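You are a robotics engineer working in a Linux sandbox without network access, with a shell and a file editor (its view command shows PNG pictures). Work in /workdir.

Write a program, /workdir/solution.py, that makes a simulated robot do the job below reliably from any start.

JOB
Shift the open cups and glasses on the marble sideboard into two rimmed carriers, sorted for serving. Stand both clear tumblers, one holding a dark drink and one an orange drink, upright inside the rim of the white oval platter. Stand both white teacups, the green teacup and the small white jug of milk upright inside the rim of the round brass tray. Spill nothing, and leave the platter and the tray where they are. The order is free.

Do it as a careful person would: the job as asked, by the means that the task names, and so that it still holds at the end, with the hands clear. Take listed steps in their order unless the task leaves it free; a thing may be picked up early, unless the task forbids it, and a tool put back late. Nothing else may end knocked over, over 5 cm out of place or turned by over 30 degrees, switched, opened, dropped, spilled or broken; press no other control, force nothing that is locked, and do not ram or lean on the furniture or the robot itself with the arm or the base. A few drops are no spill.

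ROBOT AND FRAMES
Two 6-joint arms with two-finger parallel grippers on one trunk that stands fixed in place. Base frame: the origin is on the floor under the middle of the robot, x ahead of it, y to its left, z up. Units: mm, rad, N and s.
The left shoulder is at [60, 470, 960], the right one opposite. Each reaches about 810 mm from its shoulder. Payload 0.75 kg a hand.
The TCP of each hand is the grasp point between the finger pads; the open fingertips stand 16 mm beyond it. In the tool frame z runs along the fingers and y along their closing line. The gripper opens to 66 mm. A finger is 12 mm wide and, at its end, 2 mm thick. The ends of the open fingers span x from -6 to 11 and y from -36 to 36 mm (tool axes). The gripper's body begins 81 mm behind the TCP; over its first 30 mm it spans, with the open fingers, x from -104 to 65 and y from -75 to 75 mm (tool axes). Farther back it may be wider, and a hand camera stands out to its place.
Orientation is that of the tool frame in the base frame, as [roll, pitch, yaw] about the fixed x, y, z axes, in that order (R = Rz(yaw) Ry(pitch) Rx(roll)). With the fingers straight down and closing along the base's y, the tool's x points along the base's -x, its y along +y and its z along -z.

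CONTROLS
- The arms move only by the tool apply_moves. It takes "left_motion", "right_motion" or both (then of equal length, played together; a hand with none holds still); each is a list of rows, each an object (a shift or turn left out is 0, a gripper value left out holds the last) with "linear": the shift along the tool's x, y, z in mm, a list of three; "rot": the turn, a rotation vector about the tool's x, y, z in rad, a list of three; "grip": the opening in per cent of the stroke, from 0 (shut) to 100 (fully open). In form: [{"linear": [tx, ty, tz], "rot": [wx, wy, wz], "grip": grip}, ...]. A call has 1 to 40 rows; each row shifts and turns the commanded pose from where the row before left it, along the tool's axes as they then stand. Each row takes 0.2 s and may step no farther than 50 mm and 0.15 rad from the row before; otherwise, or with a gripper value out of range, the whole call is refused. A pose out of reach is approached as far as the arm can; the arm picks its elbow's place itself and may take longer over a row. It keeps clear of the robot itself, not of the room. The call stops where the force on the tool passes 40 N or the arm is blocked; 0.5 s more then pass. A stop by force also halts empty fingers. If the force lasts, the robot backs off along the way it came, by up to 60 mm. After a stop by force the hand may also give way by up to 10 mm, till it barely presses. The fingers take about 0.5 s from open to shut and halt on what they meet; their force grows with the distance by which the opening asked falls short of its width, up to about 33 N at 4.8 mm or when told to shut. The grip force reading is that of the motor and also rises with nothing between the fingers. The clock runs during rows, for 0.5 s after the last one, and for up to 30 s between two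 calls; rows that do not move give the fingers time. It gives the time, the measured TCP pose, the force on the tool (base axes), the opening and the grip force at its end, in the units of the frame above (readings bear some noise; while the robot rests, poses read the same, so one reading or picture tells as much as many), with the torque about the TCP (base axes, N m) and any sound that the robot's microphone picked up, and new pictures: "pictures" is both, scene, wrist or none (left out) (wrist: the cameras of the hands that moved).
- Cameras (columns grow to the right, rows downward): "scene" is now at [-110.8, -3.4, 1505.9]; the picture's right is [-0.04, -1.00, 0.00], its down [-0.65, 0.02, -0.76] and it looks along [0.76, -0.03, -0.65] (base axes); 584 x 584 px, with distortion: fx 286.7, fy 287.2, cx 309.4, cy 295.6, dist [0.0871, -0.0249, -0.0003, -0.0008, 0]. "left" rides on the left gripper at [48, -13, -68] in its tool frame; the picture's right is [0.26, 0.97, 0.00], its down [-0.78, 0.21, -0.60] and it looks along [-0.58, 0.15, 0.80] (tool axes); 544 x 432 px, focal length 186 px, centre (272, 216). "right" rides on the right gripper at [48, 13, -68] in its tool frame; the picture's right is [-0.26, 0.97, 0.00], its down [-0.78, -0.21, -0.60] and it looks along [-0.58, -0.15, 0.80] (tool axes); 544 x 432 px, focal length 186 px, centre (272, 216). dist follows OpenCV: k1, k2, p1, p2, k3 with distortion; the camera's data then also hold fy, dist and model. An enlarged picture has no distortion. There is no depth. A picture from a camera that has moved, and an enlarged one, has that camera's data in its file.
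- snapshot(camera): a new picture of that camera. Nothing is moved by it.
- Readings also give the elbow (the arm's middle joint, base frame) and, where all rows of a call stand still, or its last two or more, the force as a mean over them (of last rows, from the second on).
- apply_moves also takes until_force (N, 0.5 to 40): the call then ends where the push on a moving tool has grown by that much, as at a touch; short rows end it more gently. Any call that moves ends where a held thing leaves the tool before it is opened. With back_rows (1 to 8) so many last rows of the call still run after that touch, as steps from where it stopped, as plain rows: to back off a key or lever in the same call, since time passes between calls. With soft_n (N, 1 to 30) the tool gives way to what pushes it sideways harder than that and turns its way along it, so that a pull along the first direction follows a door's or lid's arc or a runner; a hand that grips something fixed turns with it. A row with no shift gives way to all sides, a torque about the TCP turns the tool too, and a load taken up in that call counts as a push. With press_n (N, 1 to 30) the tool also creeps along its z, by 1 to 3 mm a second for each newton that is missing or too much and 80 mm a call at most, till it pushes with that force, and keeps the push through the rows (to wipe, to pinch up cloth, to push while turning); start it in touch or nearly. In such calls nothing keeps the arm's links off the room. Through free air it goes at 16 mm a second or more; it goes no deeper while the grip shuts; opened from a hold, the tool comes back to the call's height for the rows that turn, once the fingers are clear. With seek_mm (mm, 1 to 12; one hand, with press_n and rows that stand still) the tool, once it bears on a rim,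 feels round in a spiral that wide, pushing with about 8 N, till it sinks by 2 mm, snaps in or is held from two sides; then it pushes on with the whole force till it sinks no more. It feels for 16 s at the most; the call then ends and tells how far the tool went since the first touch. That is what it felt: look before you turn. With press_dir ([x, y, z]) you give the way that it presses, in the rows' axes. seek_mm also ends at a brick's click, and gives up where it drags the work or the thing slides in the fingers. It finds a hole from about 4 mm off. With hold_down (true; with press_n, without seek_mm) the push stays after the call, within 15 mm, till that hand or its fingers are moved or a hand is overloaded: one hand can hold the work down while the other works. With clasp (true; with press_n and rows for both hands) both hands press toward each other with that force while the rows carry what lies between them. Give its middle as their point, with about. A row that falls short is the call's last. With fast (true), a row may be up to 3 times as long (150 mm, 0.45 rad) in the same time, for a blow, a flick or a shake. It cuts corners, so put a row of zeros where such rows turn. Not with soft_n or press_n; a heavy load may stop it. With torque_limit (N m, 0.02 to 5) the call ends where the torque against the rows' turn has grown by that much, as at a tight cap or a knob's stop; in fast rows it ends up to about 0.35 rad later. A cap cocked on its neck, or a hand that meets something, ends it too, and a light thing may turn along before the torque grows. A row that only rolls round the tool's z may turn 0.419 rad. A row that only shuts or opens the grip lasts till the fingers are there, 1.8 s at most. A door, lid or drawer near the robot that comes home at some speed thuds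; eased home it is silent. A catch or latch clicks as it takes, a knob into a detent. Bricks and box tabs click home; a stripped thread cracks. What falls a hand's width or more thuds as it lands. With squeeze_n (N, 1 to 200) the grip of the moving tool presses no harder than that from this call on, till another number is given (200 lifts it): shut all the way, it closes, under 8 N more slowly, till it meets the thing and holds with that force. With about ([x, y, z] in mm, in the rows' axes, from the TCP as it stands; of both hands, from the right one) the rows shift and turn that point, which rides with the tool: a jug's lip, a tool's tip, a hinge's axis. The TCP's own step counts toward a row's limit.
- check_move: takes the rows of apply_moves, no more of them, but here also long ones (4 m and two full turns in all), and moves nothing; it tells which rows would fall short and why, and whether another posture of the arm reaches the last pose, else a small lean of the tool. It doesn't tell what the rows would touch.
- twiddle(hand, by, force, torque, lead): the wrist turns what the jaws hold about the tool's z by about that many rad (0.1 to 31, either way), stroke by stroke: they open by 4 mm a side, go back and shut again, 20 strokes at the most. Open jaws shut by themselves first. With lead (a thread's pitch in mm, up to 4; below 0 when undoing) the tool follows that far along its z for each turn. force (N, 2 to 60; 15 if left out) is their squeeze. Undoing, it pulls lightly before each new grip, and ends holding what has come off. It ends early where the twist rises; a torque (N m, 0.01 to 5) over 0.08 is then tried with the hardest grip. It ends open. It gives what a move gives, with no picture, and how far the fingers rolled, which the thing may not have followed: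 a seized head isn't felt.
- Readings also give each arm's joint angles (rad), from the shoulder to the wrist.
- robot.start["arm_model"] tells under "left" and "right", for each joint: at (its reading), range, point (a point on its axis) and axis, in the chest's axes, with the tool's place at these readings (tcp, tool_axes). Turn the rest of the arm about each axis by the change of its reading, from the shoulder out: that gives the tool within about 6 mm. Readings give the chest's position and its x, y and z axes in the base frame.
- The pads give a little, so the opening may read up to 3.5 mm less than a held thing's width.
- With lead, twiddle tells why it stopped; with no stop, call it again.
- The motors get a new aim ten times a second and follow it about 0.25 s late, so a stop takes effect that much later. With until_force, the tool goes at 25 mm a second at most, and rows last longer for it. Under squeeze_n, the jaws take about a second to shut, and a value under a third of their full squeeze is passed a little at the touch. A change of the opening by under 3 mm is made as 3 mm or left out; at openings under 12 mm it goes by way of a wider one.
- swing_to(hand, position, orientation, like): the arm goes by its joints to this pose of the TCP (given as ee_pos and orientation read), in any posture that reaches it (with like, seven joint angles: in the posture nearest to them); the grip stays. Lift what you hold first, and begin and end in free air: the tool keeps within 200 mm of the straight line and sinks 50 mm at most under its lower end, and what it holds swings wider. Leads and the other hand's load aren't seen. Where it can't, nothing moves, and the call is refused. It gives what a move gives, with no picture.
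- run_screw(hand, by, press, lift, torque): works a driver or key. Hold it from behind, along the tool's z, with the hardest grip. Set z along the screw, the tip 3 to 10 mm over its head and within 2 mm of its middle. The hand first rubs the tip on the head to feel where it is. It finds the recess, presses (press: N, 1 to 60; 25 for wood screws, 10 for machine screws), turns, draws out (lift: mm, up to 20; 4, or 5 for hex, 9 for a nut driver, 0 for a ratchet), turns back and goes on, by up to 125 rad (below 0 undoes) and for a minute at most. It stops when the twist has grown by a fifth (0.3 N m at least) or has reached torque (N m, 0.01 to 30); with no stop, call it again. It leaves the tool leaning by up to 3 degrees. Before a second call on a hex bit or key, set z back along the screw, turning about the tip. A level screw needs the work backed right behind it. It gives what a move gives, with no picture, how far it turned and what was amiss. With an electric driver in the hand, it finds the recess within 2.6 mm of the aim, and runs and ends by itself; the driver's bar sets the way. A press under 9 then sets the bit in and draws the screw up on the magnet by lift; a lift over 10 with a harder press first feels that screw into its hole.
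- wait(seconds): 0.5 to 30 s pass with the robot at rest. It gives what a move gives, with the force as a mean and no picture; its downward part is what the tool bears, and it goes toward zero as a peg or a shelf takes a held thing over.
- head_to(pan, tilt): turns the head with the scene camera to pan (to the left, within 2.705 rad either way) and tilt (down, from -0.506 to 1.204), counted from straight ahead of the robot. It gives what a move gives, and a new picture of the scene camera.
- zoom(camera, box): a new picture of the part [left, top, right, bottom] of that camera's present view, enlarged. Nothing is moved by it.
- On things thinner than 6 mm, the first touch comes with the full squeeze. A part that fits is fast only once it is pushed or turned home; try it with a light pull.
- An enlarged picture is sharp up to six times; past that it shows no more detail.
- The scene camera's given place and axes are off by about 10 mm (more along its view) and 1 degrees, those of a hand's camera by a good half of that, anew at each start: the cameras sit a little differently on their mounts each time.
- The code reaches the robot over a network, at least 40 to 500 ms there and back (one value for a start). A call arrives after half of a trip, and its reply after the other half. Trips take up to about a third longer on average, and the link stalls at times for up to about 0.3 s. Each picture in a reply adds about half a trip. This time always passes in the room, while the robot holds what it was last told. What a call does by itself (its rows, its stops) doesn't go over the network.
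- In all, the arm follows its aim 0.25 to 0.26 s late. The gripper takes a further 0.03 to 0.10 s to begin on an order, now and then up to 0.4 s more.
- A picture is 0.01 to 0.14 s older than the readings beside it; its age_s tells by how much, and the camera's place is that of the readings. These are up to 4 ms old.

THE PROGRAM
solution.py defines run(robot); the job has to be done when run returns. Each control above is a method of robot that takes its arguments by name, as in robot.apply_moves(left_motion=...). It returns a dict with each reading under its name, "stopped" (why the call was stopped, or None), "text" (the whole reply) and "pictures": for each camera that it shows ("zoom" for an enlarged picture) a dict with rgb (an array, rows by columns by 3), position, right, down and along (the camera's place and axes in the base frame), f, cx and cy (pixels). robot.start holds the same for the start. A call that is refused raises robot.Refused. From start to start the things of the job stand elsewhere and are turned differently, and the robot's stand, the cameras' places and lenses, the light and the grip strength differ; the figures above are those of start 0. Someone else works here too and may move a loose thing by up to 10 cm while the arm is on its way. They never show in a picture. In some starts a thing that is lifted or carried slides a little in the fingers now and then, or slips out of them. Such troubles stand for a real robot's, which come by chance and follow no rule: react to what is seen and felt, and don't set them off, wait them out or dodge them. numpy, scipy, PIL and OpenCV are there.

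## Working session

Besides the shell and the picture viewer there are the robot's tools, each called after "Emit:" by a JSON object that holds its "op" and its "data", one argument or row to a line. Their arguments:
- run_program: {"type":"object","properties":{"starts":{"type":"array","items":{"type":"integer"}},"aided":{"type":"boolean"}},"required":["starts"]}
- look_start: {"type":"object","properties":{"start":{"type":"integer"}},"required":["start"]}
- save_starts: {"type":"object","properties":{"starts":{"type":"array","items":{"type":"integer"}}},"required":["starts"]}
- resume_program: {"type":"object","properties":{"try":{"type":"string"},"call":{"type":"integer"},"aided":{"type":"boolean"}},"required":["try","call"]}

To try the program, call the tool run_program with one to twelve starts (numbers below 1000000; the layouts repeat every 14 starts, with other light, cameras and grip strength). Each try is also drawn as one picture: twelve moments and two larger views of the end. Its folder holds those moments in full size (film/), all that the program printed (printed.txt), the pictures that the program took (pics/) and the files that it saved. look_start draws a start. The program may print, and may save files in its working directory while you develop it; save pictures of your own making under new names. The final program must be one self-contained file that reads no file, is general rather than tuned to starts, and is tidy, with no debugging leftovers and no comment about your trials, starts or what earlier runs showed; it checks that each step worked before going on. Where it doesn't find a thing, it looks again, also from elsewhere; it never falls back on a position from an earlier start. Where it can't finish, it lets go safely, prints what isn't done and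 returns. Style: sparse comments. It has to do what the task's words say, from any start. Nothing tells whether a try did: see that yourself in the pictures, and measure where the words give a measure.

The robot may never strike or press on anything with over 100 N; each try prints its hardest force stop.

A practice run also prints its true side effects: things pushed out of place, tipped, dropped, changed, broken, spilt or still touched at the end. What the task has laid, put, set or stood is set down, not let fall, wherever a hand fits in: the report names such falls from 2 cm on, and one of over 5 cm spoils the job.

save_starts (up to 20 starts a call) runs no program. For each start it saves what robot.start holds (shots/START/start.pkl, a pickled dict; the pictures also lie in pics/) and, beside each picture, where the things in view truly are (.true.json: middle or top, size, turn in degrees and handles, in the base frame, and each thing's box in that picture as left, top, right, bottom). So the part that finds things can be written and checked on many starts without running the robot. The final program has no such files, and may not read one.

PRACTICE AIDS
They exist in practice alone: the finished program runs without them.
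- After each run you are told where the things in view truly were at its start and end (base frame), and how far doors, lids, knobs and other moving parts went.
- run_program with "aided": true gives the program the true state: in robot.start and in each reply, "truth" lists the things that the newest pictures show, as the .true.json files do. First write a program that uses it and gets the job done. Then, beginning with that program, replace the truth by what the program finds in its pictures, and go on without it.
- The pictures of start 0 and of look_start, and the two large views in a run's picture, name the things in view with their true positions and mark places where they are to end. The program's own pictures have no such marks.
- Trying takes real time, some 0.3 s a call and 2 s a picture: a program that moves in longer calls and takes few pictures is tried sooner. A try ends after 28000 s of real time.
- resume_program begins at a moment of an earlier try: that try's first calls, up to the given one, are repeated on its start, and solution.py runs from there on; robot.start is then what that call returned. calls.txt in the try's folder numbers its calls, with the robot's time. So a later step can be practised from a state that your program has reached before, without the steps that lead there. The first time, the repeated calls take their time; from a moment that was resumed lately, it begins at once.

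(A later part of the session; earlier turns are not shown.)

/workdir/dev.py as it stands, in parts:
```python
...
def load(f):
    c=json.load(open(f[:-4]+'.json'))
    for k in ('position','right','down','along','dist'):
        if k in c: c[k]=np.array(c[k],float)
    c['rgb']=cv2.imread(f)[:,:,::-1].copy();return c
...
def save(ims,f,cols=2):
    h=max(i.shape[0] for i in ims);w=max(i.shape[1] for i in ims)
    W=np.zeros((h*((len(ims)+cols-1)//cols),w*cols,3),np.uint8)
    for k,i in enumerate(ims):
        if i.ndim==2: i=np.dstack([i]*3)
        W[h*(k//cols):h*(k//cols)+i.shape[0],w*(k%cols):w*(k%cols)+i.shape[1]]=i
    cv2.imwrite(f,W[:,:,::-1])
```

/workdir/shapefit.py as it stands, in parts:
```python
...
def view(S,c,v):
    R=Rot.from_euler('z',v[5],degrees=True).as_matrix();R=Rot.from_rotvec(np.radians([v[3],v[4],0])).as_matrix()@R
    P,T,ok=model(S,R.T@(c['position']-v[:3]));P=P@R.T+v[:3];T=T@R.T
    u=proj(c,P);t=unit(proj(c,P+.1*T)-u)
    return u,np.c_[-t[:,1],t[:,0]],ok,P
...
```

View /tmp/m.png

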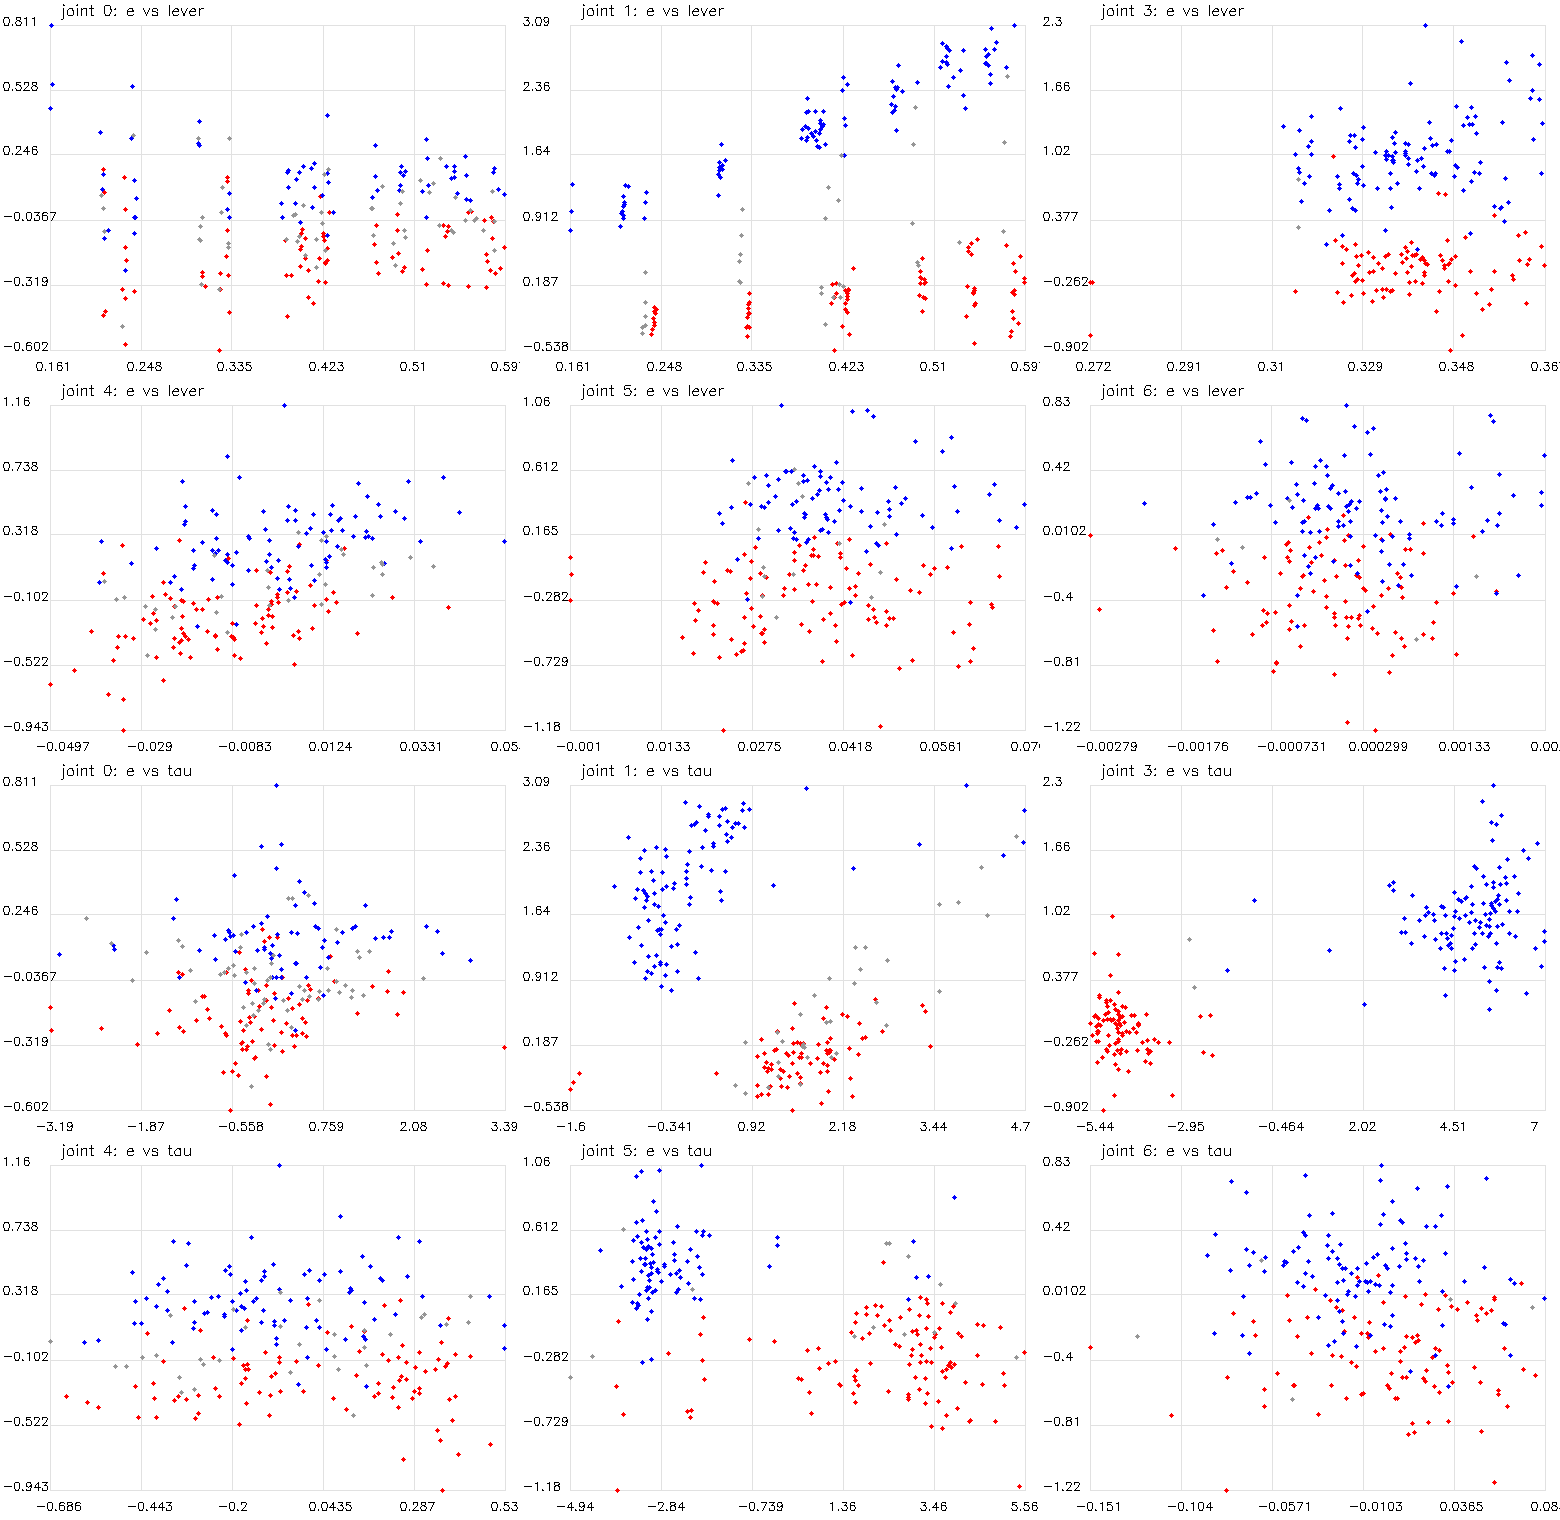

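```bash
cd /workdir; python3 - <<'E'
from dev import *
ims=[]
for h in('left','right'):
    A=[]
    for s in range(14):
        c=load(f'shots/{s}/pics/000_{h}.png');A.append(c['rgb']);
        if h=='left': print(c['f'],c['cx'],c['cy'],end=' | ')
    A=np.array(A)
    ims+= [cv2.resize(np.hstack([np.vstack([a[150:240,180:370] for a in A[:7]]),np.vstack([a[150:240,180:370] for a in A[7:]])]),None,fx=2.2,fy=2.2)]
save(ims,'/tmp/m.png',2)
E
```

```text
186.4 272.0 216.0 | 186.4 272.0 216.0 | 186.4 272.0 216.0 | 186.4 272.0 216.0 | 186.4 272.0 216.0 | 186.4 272.0 216.0 | 186.4 272.0 216.0 | 186.4 272.0 216.0 | 186.4 272.0 216.0 | 186.4 272.0 216.0 | 186.4 272.0 216.0 | 186.4 272.0 216.0 | 186.4 272.0 216.0 | 186.4 272.0 216.0 | 
```

View /tmp/m.png

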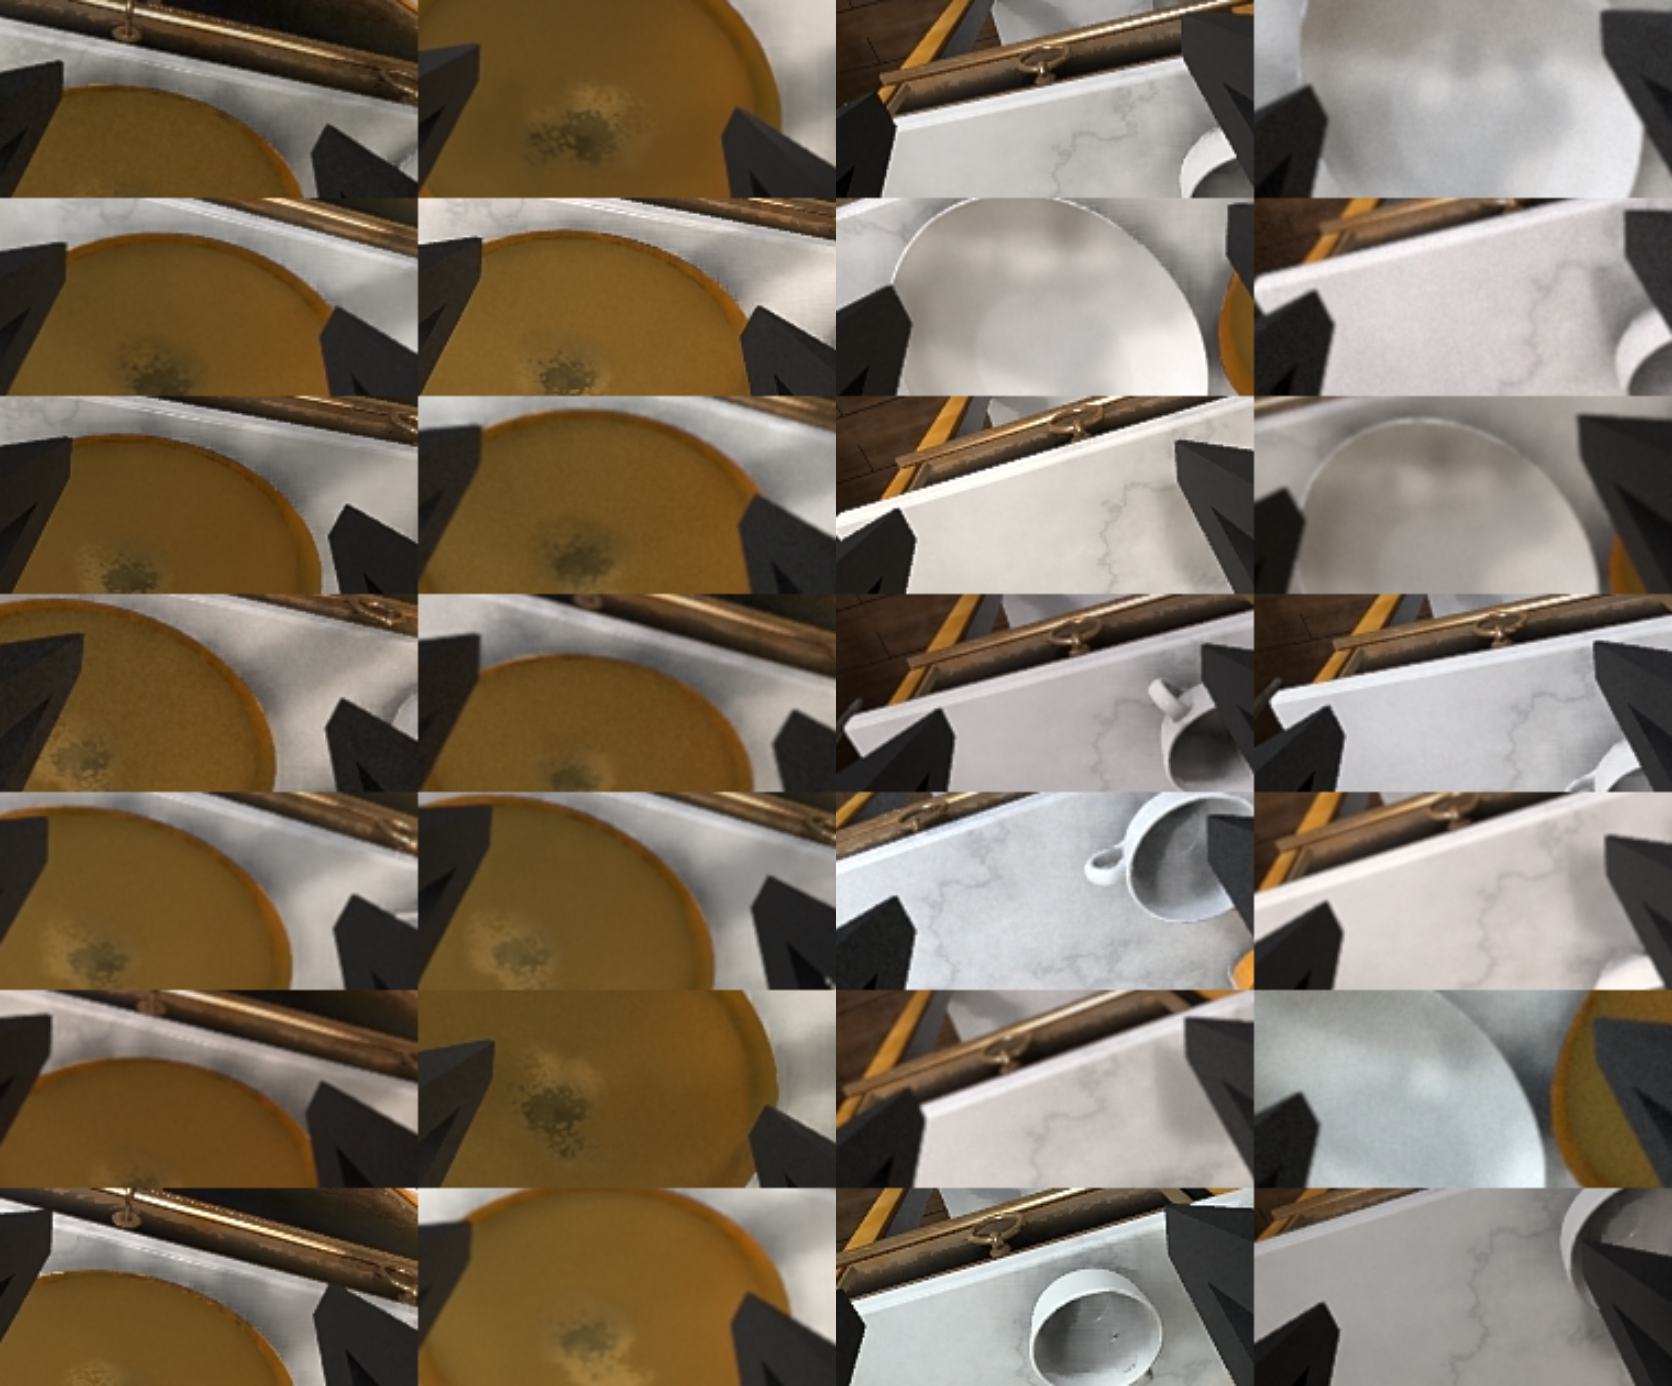

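```bash
mkdir -p /workdir/src; cd /workdir; cat > src/a_head.py <<'E'
"""Shift two tumblers onto the platter, and three teacups and the milk jug onto the brass tray.

All vessels are wider than the gripper, so each is pinched by its wall at the rim. Edge models of
the vessels and carriers are fitted to enlarged pictures: the head camera maps the sideboard and
guides the setting down, the hand camera guides the grasp and shows how the vessel hangs.
"""
import cv2
import numpy as np
from scipy.interpolate import CubicSpline, PchipInterpolator
from scipy.ndimage import map_coordinates, maximum_filter
from scipy.spatial.transform import Rotation

TOP = 930.0
UP = np.array([0.0, 0.0, 1.0])
DEG = np.pi / 180


def unit(v):
    return v / np.maximum(np.linalg.norm(v, axis=-1, keepdims=True), 1e-9)


def turn(rotvec):
    return Rotation.from_rotvec(rotvec).as_matrix()


def rotvec(R):
    return Rotation.from_matrix(R).as_rotvec()


def about(axis, angle):
    """Rotation matrices about a coordinate axis, for one angle or an array of them."""
    c, s = np.cos(angle), np.sin(angle)
    R = np.zeros(np.shape(angle) + (3, 3))
    i, j = (axis + 1) % 3, (axis + 2) % 3
    R[..., axis, axis] = 1
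    R[..., i, i] = R[..., j, j] = c
    R[..., j, i], R[..., i, j] = s, -s
    return R


def wrap(angle):
    return (angle + np.pi) % (2 * np.pi) - np.pi


def heading(R):
    return np.arctan2(R[1, 0], R[0, 0])


def lean(R):
    return np.arccos(np.clip(R[2, 2], -1, 1))


def polar(r, angle, z=0.0):
    return np.stack(np.broadcast_arrays(r * np.cos(angle), r * np.sin(angle), z), -1)
E
cat > src/b_vision.py <<'E'


# ---------------------------------------------------------------- shapes

class Vessel:
    """A wall turned about z, a rounded lip, perhaps a spout towards -x and a handle towards +x."""

    def __init__(self, name, wall, lip, spout=(0, 0), handle=None, inner=()):
        self.name, self.spout, self.inner = name, spout, inner
        z, r = np.array(wall, float).T
        self.wall = PchipInterpolator(z, r)
        self.height, self.radius, self.foot = z[-1], r.max(), r[0]
        self.lip_r, self.lip_z, self.lip_half = lip
        self.handle = None
        if handle:
            knots, self.handle_half = handle
            u, z = np.array(knots, float).T
            self.handle = CubicSpline(np.linspace(0, 1, len(u)), np.c_[u, 0 * u, z])

    def lip(self, a):
        bulge = np.exp(-(wrap(a - np.pi) / 0.5) ** 2)
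        return polar(self.lip_r + self.spout[0] * bulge, a, self.lip_z + self.spout[1] * bulge)

    def hidden(self, P, eye, margin):
        z = np.linspace(0, self.height, 40)
        t = (z - P[:, 2:]) / (eye[2] - P[:, 2:] + 1e-6)
        xy = P[:, None, :2] + t[..., None] * (eye[:2] - P[:, None, :2])
        return ((t > 0) & (t < 1) & (np.hypot(xy[..., 0], xy[..., 1]) < self.wall(z) - margin)).any(1)

    def lip_edges(self, eye):
        a = np.arange(0, 2 * np.pi, 4.5 / self.lip_r)
        P, T = self.lip(a), unit(self.lip(a + 0.01) - self.lip(a - 0.01))
        n = unit(np.cross(T, P - eye))
        n = np.r_[n, -n]
        keep = n[:, 2] > (-2 if self.inner else -0.3)
        return (np.r_[P, P] + self.lip_half * n)[keep], np.r_[T, T][keep]

    def wall_edges(self, eye):
        facing, far = np.arctan2(eye[1], eye[0]), np.hypot(eye[0], eye[1]) + 1e-6
        z = np.arange(1, self.height - (16 if self.spout[0] else 4), 0.1)
        r, slope = self.wall(z), self.wall(z, 1)
        cos = (r + slope * (eye[2] - z)) / far
        z, r, slope, cos = (v[np.abs(cos) < 1] for v in (z, r, slope, cos))
        a = facing + np.linspace(-1.3, 1.3, int(self.foot * 0.7))
        P, T = [polar(self.foot, a, 0.5)], [polar(1, a + np.pi / 2)]
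        for side in (-1, 1) if len(z) else ():
            a = facing + side * np.arccos(cos)
            Q = polar(r, a, z)
            along = np.r_[0, np.linalg.norm(np.diff(Q, axis=0), axis=1).cumsum()]
            pick = np.unique(along // 3.5, return_index=True)[1]
            P.append(Q[pick])
            T.append(unit(np.cross(polar(1, a, -slope), Q - eye))[pick])
        P, T = np.concatenate(P), np.concatenate(T)
        keep = ~self.hidden(P, eye, 0.5)
        return P[keep], T[keep]

    def drink_edges(self, eye):
        r, low, high = self.inner
        facing, cos = np.arctan2(eye[1], eye[0]), min(1, r / np.hypot(eye[0], eye[1]))
        z = np.arange(low, high, 4.0)
        P = np.concatenate([polar(r, facing + side * np.arccos(cos), z) for side in (-1, 1)])
        return P, np.tile(UP, (len(P), 1))

    def handle_edges(self, eye):
        t = np.linspace(0, 1, int(self.handle(0.5)[0] / 3))
        C, T = self.handle(t), unit(self.handle(t, 1))
        n = self.handle_half * unit(np.cross(T, C - eye))
        P, T = np.r_[C + n, C - n], np.r_[T, T]
        keep = ~self.hidden(P, eye, -1) & (np.hypot(P[:, 0], P[:, 1]) > self.wall(P[:, 2]) + 3)
        return P[keep], T[keep]

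    def edges(self, eye, handle=True):
        parts = [self.lip_edges(eye), self.wall_edges(eye)]
        if self.inner:
            parts.append(self.drink_edges(eye))
        if self.handle is not None and handle:
            parts.append(self.handle_edges(eye))
        return tuple(np.concatenate(v) for v in zip(*parts))


class Carrier:
    def __init__(self, name, axes, height, floor_axes, floor):
        self.name, self.axes, self.height = name, np.array(axes), height
        self.floor_axes, self.floor = np.array(floor_axes), floor

    def edges(self, eye, handle=True):
        a = np.linspace(0, 2 * np.pi, 160, endpoint=False)
        scale = np.r_[self.axes, 1]
        return polar(1, a, self.height - 0.8) * scale, unit(polar(1, a + np.pi / 2) * scale)


CUP = Vessel('teacup',
             [(0, 21.3), (4, 21.5), (7, 24.5), (12, 28.7), (20, 34.6), (30, 39.2), (45, 41.5), (62, 43)],
             (41.7, 60.7, 1.3),
             handle=([(42.6, 49), (54.4, 52.3), (63, 44), (60.5, 32.8), (49, 24.7), (36.8, 19.9)], 4.2))
JUG = Vessel('milk jug',
             [(0, 27.4), (4, 29), (10, 30.8), (20, 34.3), (32, 37.5), (45, 36.8), (60, 33.5), (75, 30.3),
              (86, 29.3), (99, 30.5)],
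             (29.3, 98, 1.3), spout=(5, 1),
             handle=([(24, 84.5), (41.6, 87.2), (62.9, 80.8), (71.5, 61.8), (64, 44.3), (52, 32.7),
                      (36.4, 25.4)], 5.0))
TUMBLER = Vessel('tumbler', [(0, 37.5), (4, 38.5), (92, 39.5)], (38.3, 90.7, 1.2), inner=(36, 14, 42))
TRAY = Carrier('brass tray', (165.0, 165.0), 25, (140.0, 140.0), 3)
PLATTER = Carrier('platter', (180.0, 123.0), 28, (95.0, 66.0), 6)


# ---------------------------------------------------------------- pictures

class View:
    """An undistorted picture with its camera and a map of its oriented edges."""

    def __init__(self, picture, eye=None, axes=None):
        self.rgb = picture['rgb']
        self.eye = np.array(picture['position'], float) if eye is None else eye
        self.axes = camera_axes(picture) if axes is None else axes
        self.f, self.centre = picture['f'], np.array([picture['cx'], picture['cy']]) - 0.5
        self.free = np.ones(self.rgb.shape[:2], np.uint8)
        self.log = np.log(self.rgb.astype(np.float32) + 25)
        self.field, self.floor = edge_field(self.log, 1.2)

    def project(self, P):
        d = (P - self.eye) @ self.axes
        return self.centre + self.f * d[..., :2] / np.maximum(d[..., 2:], 1.0)

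    def scale(self, p):
        return self.f / max((p - self.eye) @ self.axes[:, 2], 20.0)

    def shows(self, uv):
        return self.sample(self.free, uv, 0) > 0

    @staticmethod
    def sample(image, uv, order=1):
        return map_coordinates(image, [uv[..., 1], uv[..., 0]], order=order)

    def trace(self, P, T):
        """Pixels and edge normals of model edges, and which of them are in sight."""
        uv = self.project(P)
        t = unit(self.project(P + 0.1 * T) - uv)
        return uv, np.stack([-t[..., 1], t[..., 0]], -1), self.shows(uv)

    def profile(self, uv, normal, offsets):
        """Edge energy across each model edge, less the energy along it."""
        at = uv[:, None] + offsets[:, None] * normal[:, None]
        cos2, sin2 = normal[:, :1] ** 2 - normal[:, 1:] ** 2, 2 * normal[:, :1] * normal[:, 1:]
        a, b, total = (self.sample(channel, at) for channel in self.field)
        return (4 * (a * cos2 + b * sin2) - 3 * total).clip(0)

    def nearest_edges(self, uv, normal, reach):
        offsets = np.arange(-reach - 1, reach + 1.01, 0.5)
        e = self.profile(uv, normal, offsets)
        before, here, after = e[:, :-2], e[:, 1:-1], e[:, 2:]
        strength = here / (here + self.floor) * ((here >= before) & (here > after))
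        rank = strength * here ** 0.1 * np.exp(-(offsets[1:-1] / reach) ** 2)
        i, j = np.arange(len(uv)), rank.argmax(1)
        bend = np.maximum(2 * here - before - after, 1e-12)[i, j]
        shift = np.clip(0.25 * (after - before)[i, j] / bend, -0.25, 0.25)
        return offsets[1:-1][j] + shift, strength[i, j]

    def support(self, P, T, slack=1.5):
        """Edge evidence, from 0 to 1, at each model edge point that is in sight."""
        uv, normal, seen = self.trace(P, T)
        offset, strength = self.nearest_edges(uv[seen], normal[seen], 2 * slack)
        return strength * np.exp(-(offset / slack) ** 4 / 2)

    def colour(self, P):
        uv = self.project(P)
        uv = uv[self.shows(uv)]
        return np.stack([self.sample(self.rgb[..., k], uv, 0) for k in range(3)], -1).astype(float)

    def from_above(self, image, z, low, high, step):
        """The picture laid on a level plane: rows along x, columns along y."""
        x, y = np.meshgrid(np.arange(low[0], high[0], step), np.arange(low[1], high[1], step), indexing='ij')
        uv = self.project(np.stack([x, y, np.full_like(x, z)], -1)).astype(np.float32)
        return cv2.remap(image, uv[..., 0], uv[..., 1], cv2.INTER_LINEAR, borderMode=cv2.BORDER_REPLICATE), uv


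def camera_axes(picture):
    return Rotation.from_matrix(np.array([picture[k] for k in ('right', 'down', 'along')]).T).as_matrix()


def edge_field(image, sigma):
    image = cv2.GaussianBlur(image, (0, 0), sigma)
    gx, gy = cv2.Sobel(image, cv2.CV_32F, 1, 0) / 8, cv2.Sobel(image, cv2.CV_32F, 0, 1) / 8
    xx, yy, xy = (gx * gx).mean(2), (gy * gy).mean(2), (gx * gy).mean(2)
    return (xx - yy, 2 * xy, xx + yy), float(np.clip(4 * np.percentile(xx + yy, 35), 8e-6, 1e-4))


def ring_places(view, axes, z, low, high, scales, count, yaws=(0.0,)):
    """The likeliest places of a level ring of known size, as (score, middle, yaw)."""
    step, pad = max(axes) / 100 + 0.9, 1.15 * max(axes)
    low, high = np.array(low[:2]) - pad, np.array(high[:2]) + pad
    blur = max(0.45 * step * view.scale(np.r_[(low + high) / 2, z]), 0.5)
    flat, uv = view.from_above(cv2.GaussianBlur(view.log, (0, 0), blur), z, low, high, step)
    (a, b, total), floor = edge_field(flat, 0.7)
    weight = view.shows(uv) / (total + 2 * floor)
    a, b = (cv2.GaussianBlur((v * weight).astype(np.float32), (0, 0), 0.9) for v in (a, b))
    half, t = int(pad / step), np.linspace(0, 2 * np.pi, 720, endpoint=False)
    tries = [(s, yaw) for s in scales for yaw in yaws]
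    maps = []
    for s, yaw in tries:
        cell = np.round(polar(s, t) * np.r_[axes, 0] @ about(2, yaw).T / step).astype(int) + half
        normal = np.arctan2(np.sin(t) * axes[0], np.cos(t) * axes[1]) + yaw
        score = 0
        for field, value in ((a, -np.cos(2 * normal)), (b, np.sin(2 * normal))):
            kernel = np.zeros((2 * half + 1,) * 2, np.float32)
            np.add.at(kernel, (cell[:, 0], cell[:, 1]), value / len(t))
            score = score + cv2.filter2D(field, -1, kernel)
        maps.append(score[half:-half, half:-half])
    best, which = np.max(maps, 0), np.argmax(maps, 0)
    peaks = np.argwhere(best == maximum_filter(best, int(10 / step) * 2 + 1))
    places = []
    for i, j in sorted(peaks, key=lambda ij: -best[tuple(ij)])[:count]:
        s, yaw = tries[which[i, j]]
        on_plane = np.r_[low + step * (np.array([i, j]) + half), z]
        places.append((float(best[i, j]), view.eye + (on_plane - view.eye) / s, yaw))
    return places


def placed_edges(view, edges, p, R):
    P, T = edges(R.T @ (view.eye - p))
    return P @ R.T + p, T @ R.T


def fit_pose(view, edges, p, R, spread, reaches, pivot=0.0, upright=None):
    """Draw model edges onto the picture's edges. spread: how far each of six freedoms may stray."""
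    stiff = 1 / np.asarray(spread, float) ** 2
    start, start_R = p + pivot * R[:, 2], R if upright is None else upright
    for reach in reaches:
        middle = p + pivot * R[:, 2]
        reach = max(reach * view.scale(middle), 1.5)
        P, T = placed_edges(view, edges, p, R)
        uv, normal, seen = view.trace(P, T)
        if seen.sum() < 12:
            break
        P, uv, normal = P[seen], uv[seen], normal[seen]
        offset, strength = view.nearest_edges(uv, normal, reach)
        g = np.stack([((view.project(P + 0.01 * e) - uv) * normal).sum(1) / 0.01 for e in np.eye(3)], 1)
        J = np.c_[g, np.cross(P - middle, g)]
        strayed = np.r_[middle - start, rotvec(R @ start_R.T)]
        step = np.zeros(6)
        for _ in range(4):
            w = strength / (1 + ((offset - J @ step) / (0.4 * reach)) ** 2) ** 2 / (0.7 * reach) ** 2
            step = np.linalg.solve(J.T @ (J * w[:, None]) + np.diag(stiff), J.T @ (w * offset) - stiff * strayed)
        R = turn(step[3:]) @ R
        p = middle + step[:3] - pivot * R[:, 2]
    return p, R


def handle_votes(view, shape, p, R, yaws):
    """For each heading, how well the picture bears out a handle (and spout) there; 0 where it is hidden."""
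    votes = []
    slack = max(1.5, 1.2 * view.scale(p))
    for yaw in yaws:
        Q = R @ about(2, yaw - heading(R))
        vote = (view.support(*placed_edges(view, shape.handle_edges, p, Q), slack) - 0.3).sum()
        if shape.spout[0]:
            vote += 0.5 * view.support(*placed_edges(view, shape.lip_edges, p, Q), slack).sum()
        votes.append(vote)
    return np.array(votes)
E
cat > fingerfit.py <<'E'
exec(open('src/a_head.py').read()+open('src/b_vision.py').read())
from dev import load,save
import pickle
np.set_printoptions(precision=2,suppress=True,linewidth=200)
def fedges(x,g,L=50):
    x0,x1,tz,th,sa,sb,sc,sd=x
    P=[];T=[]
    for s in(-1,1):
        for a,d,ts in (([x1,s*(g+th),tz],[sa,s*sb,-1],np.arange(2,L*.6,1.5)),([x1,s*g,tz],[-1,0,0],np.arange(1.5,10.6,.75)),([x0,s*g,tz],[-sc,s*sd,-1],np.arange(2,L,2.))):
            P.append(np.array(a)+np.outer(ts,d));T.append(np.tile(unit(np.array(d,float)),(len(ts),1)))
    return np.concatenate(P),np.concatenate(T)
V=[]
for s in range(14):
    st=pickle.load(open(f'shots/{s}/start.pkl','rb'))
    for h in('left','right'):
        c=st['pictures'][h];R=Rotation.from_euler('xyz',st[h+'_orientation']).as_matrix();p=np.array(st[h+'_ee_pos'])
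        V.append(View(c,R.T@(c['position']-p),R.T@camera_axes(c)))
print(V[0].eye,V[1].eye,V[0].axes.T)
x=np.array([-3.5,8.5,16,2,.37,.33,.37,.07]);x0=x.copy()
D=[]
for v in V:
    P,T=fedges(x,33,35);best=None
    gr=np.stack(np.meshgrid(*[np.arange(-10,10.1,1.5)]*3),-1).reshape(-1,3)
    uv,n,_=v.trace(P[None]+gr[:,None],T[None]);ins=np.array([[4,-38,4],[4,38,4]])
    g=cv2.GaussianBlur(v.log.mean(2),(0,0),1)
    sc=np.minimum(np.abs(v.sample(g,uv+2*n)-v.sample(g,uv-2*n)),.7).mean(1)
    D.append(np.r_[gr[sc.argmax()],0,0,0])
D=np.array(D)
sp=np.array([4,4,4,.01,.01,.01])
for reach in (4,4,3,3,2,2,2,1.5,1.5):
    N=8+6*len(V);H=np.diag(1/np.r_[[2,2,.3,1,.1,.1,.1,.1],np.tile(sp,len(V))]**2);z=np.r_[x,D.ravel()];b=H@(np.r_[x0,0*D.ravel()]-z)
    for i,v in enumerate(V):
        def f(z):
            P,T=fedges(z[:8],33);d=z[8+6*i:14+6*i];return v.trace(P@turn(d[3:]).T+d[:3],T)
        uv,n,seen=f(z);o,w=v.nearest_edges(uv,n,reach);w=w/(1+(o/(.4*reach))**2)**2/(.5*reach)**2
        idx=list(range(8))+list(range(8+6*i,14+6*i));J=[]
        for j in idx:
            y=z.copy();y[j]+=1e-3;J.append(((f(y)[0]-uv)*n).sum(1)/1e-3)
        J=np.array(J).T;H[np.ix_(idx,idx)]+=J.T@(J*w[:,None]);b[idx]+=J.T@(w*o)
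    z+=np.linalg.solve(H,b);x=z[:8];D=z[8:].reshape(-1,6)
print(x);D[:,3:]/=DEG;print(D[::2].T,D[1::2].T,D.std(0),D[::2].mean(0),D[1::2].mean(0),sep='\n');D[:,3:]*=DEG
ims=[]
for v,d in list(zip(V,D))[:8]:
    im=cv2.resize(v.rgb,None,fx=3,fy=3,interpolation=cv2.INTER_CUBIC);P,T=fedges(x,33)
    for u in v.project(P@turn(d[3:]).T+d[:3]): cv2.circle(im,tuple(np.round((u+.5)*3-.5).astype(int).tolist()),1,(0,255,0),-1)
    ims.append(im[450:900,380:1280])
save(ims,'/tmp/m.png',2)
E
python3 fingerfit.py
```

```text
[ 48.13 -13.07 -67.23] [ 47.74  13.03 -67.55] [[ 0.25  0.97  0.  ]
 [-0.78  0.21 -0.6 ]
 [-0.58  0.15  0.8 ]]
[-3.55  9.12 16.12  3.74  0.34  0.12  0.34  0.09]
[[-9.52 -4.21 -4.16 -3.09  4.35 -0.16  1.97 -7.07 -2.22  0.48  6.75  4.28 -3.15 -0.36]
 [-1.9  -0.78  0.18  3.86 -2.4  -3.27 -2.6  -1.26  1.25  0.6   2.6   0.12  4.18 -3.05]
 [ 2.08 -3.54  0.53  8.27 -4.53 13.04  3.34  1.   -4.68 -4.24  3.38  5.36 -5.34 -5.61]
 [-0.37 -0.3  -0.09 -0.19 -0.52  0.26 -0.18 -0.14  0.27  0.08 -0.2  -0.06  0.08 -0.57]
 [-0.19  0.12  0.25  0.07  0.37 -0.47 -0.11 -0.07  0.13  0.08 -0.54  0.16 -0.35  0.01]
 [-0.27  0.08 -0.15  0.27  0.05  0.15  0.14  0.78  0.44  0.45  0.93 -0.14  0.29  0.78]]
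[[ 7.25  2.43 -0.62 -6.71  5.4   0.32  9.51  6.04  6.77  6.07 -3.03 -4.4  -4.67 -6.25]
 [ 0.02 -2.17 -0.99  6.11  3.48  1.44 -4.27  1.06  4.64 -3.86 -0.03  2.46 -8.25 -1.9 ]
 [-4.28  5.62  1.79 12.13 -6.14  2.69 -9.92  0.84  1.46 -1.13  5.42 -0.75  4.89 -0.32]
 [ 0.34 -0.08  0.15 -0.18  0.46  0.27  0.24  0.29  0.25 -0.1   0.1  -0.09  0.21 -0.09]
 [ 0.12 -0.22  0.08  0.08  0.35 -0.22  0.07 -0.09 -0.07  0.09  0.06  0.04  0.24 -0.08]
 [ 0.17 -0.11  0.12  0.04 -0.35 -0.47  0.05 -0.03  0.62  0.13 -0.12  0.62 -0.17 -0.6 ]]
[5.07 3.1  5.39 0.26 0.22 0.37]
[-1.15 -0.18  0.65 -0.14 -0.04  0.27]
[ 1.29 -0.16  0.88  0.13  0.03 -0.01]
```

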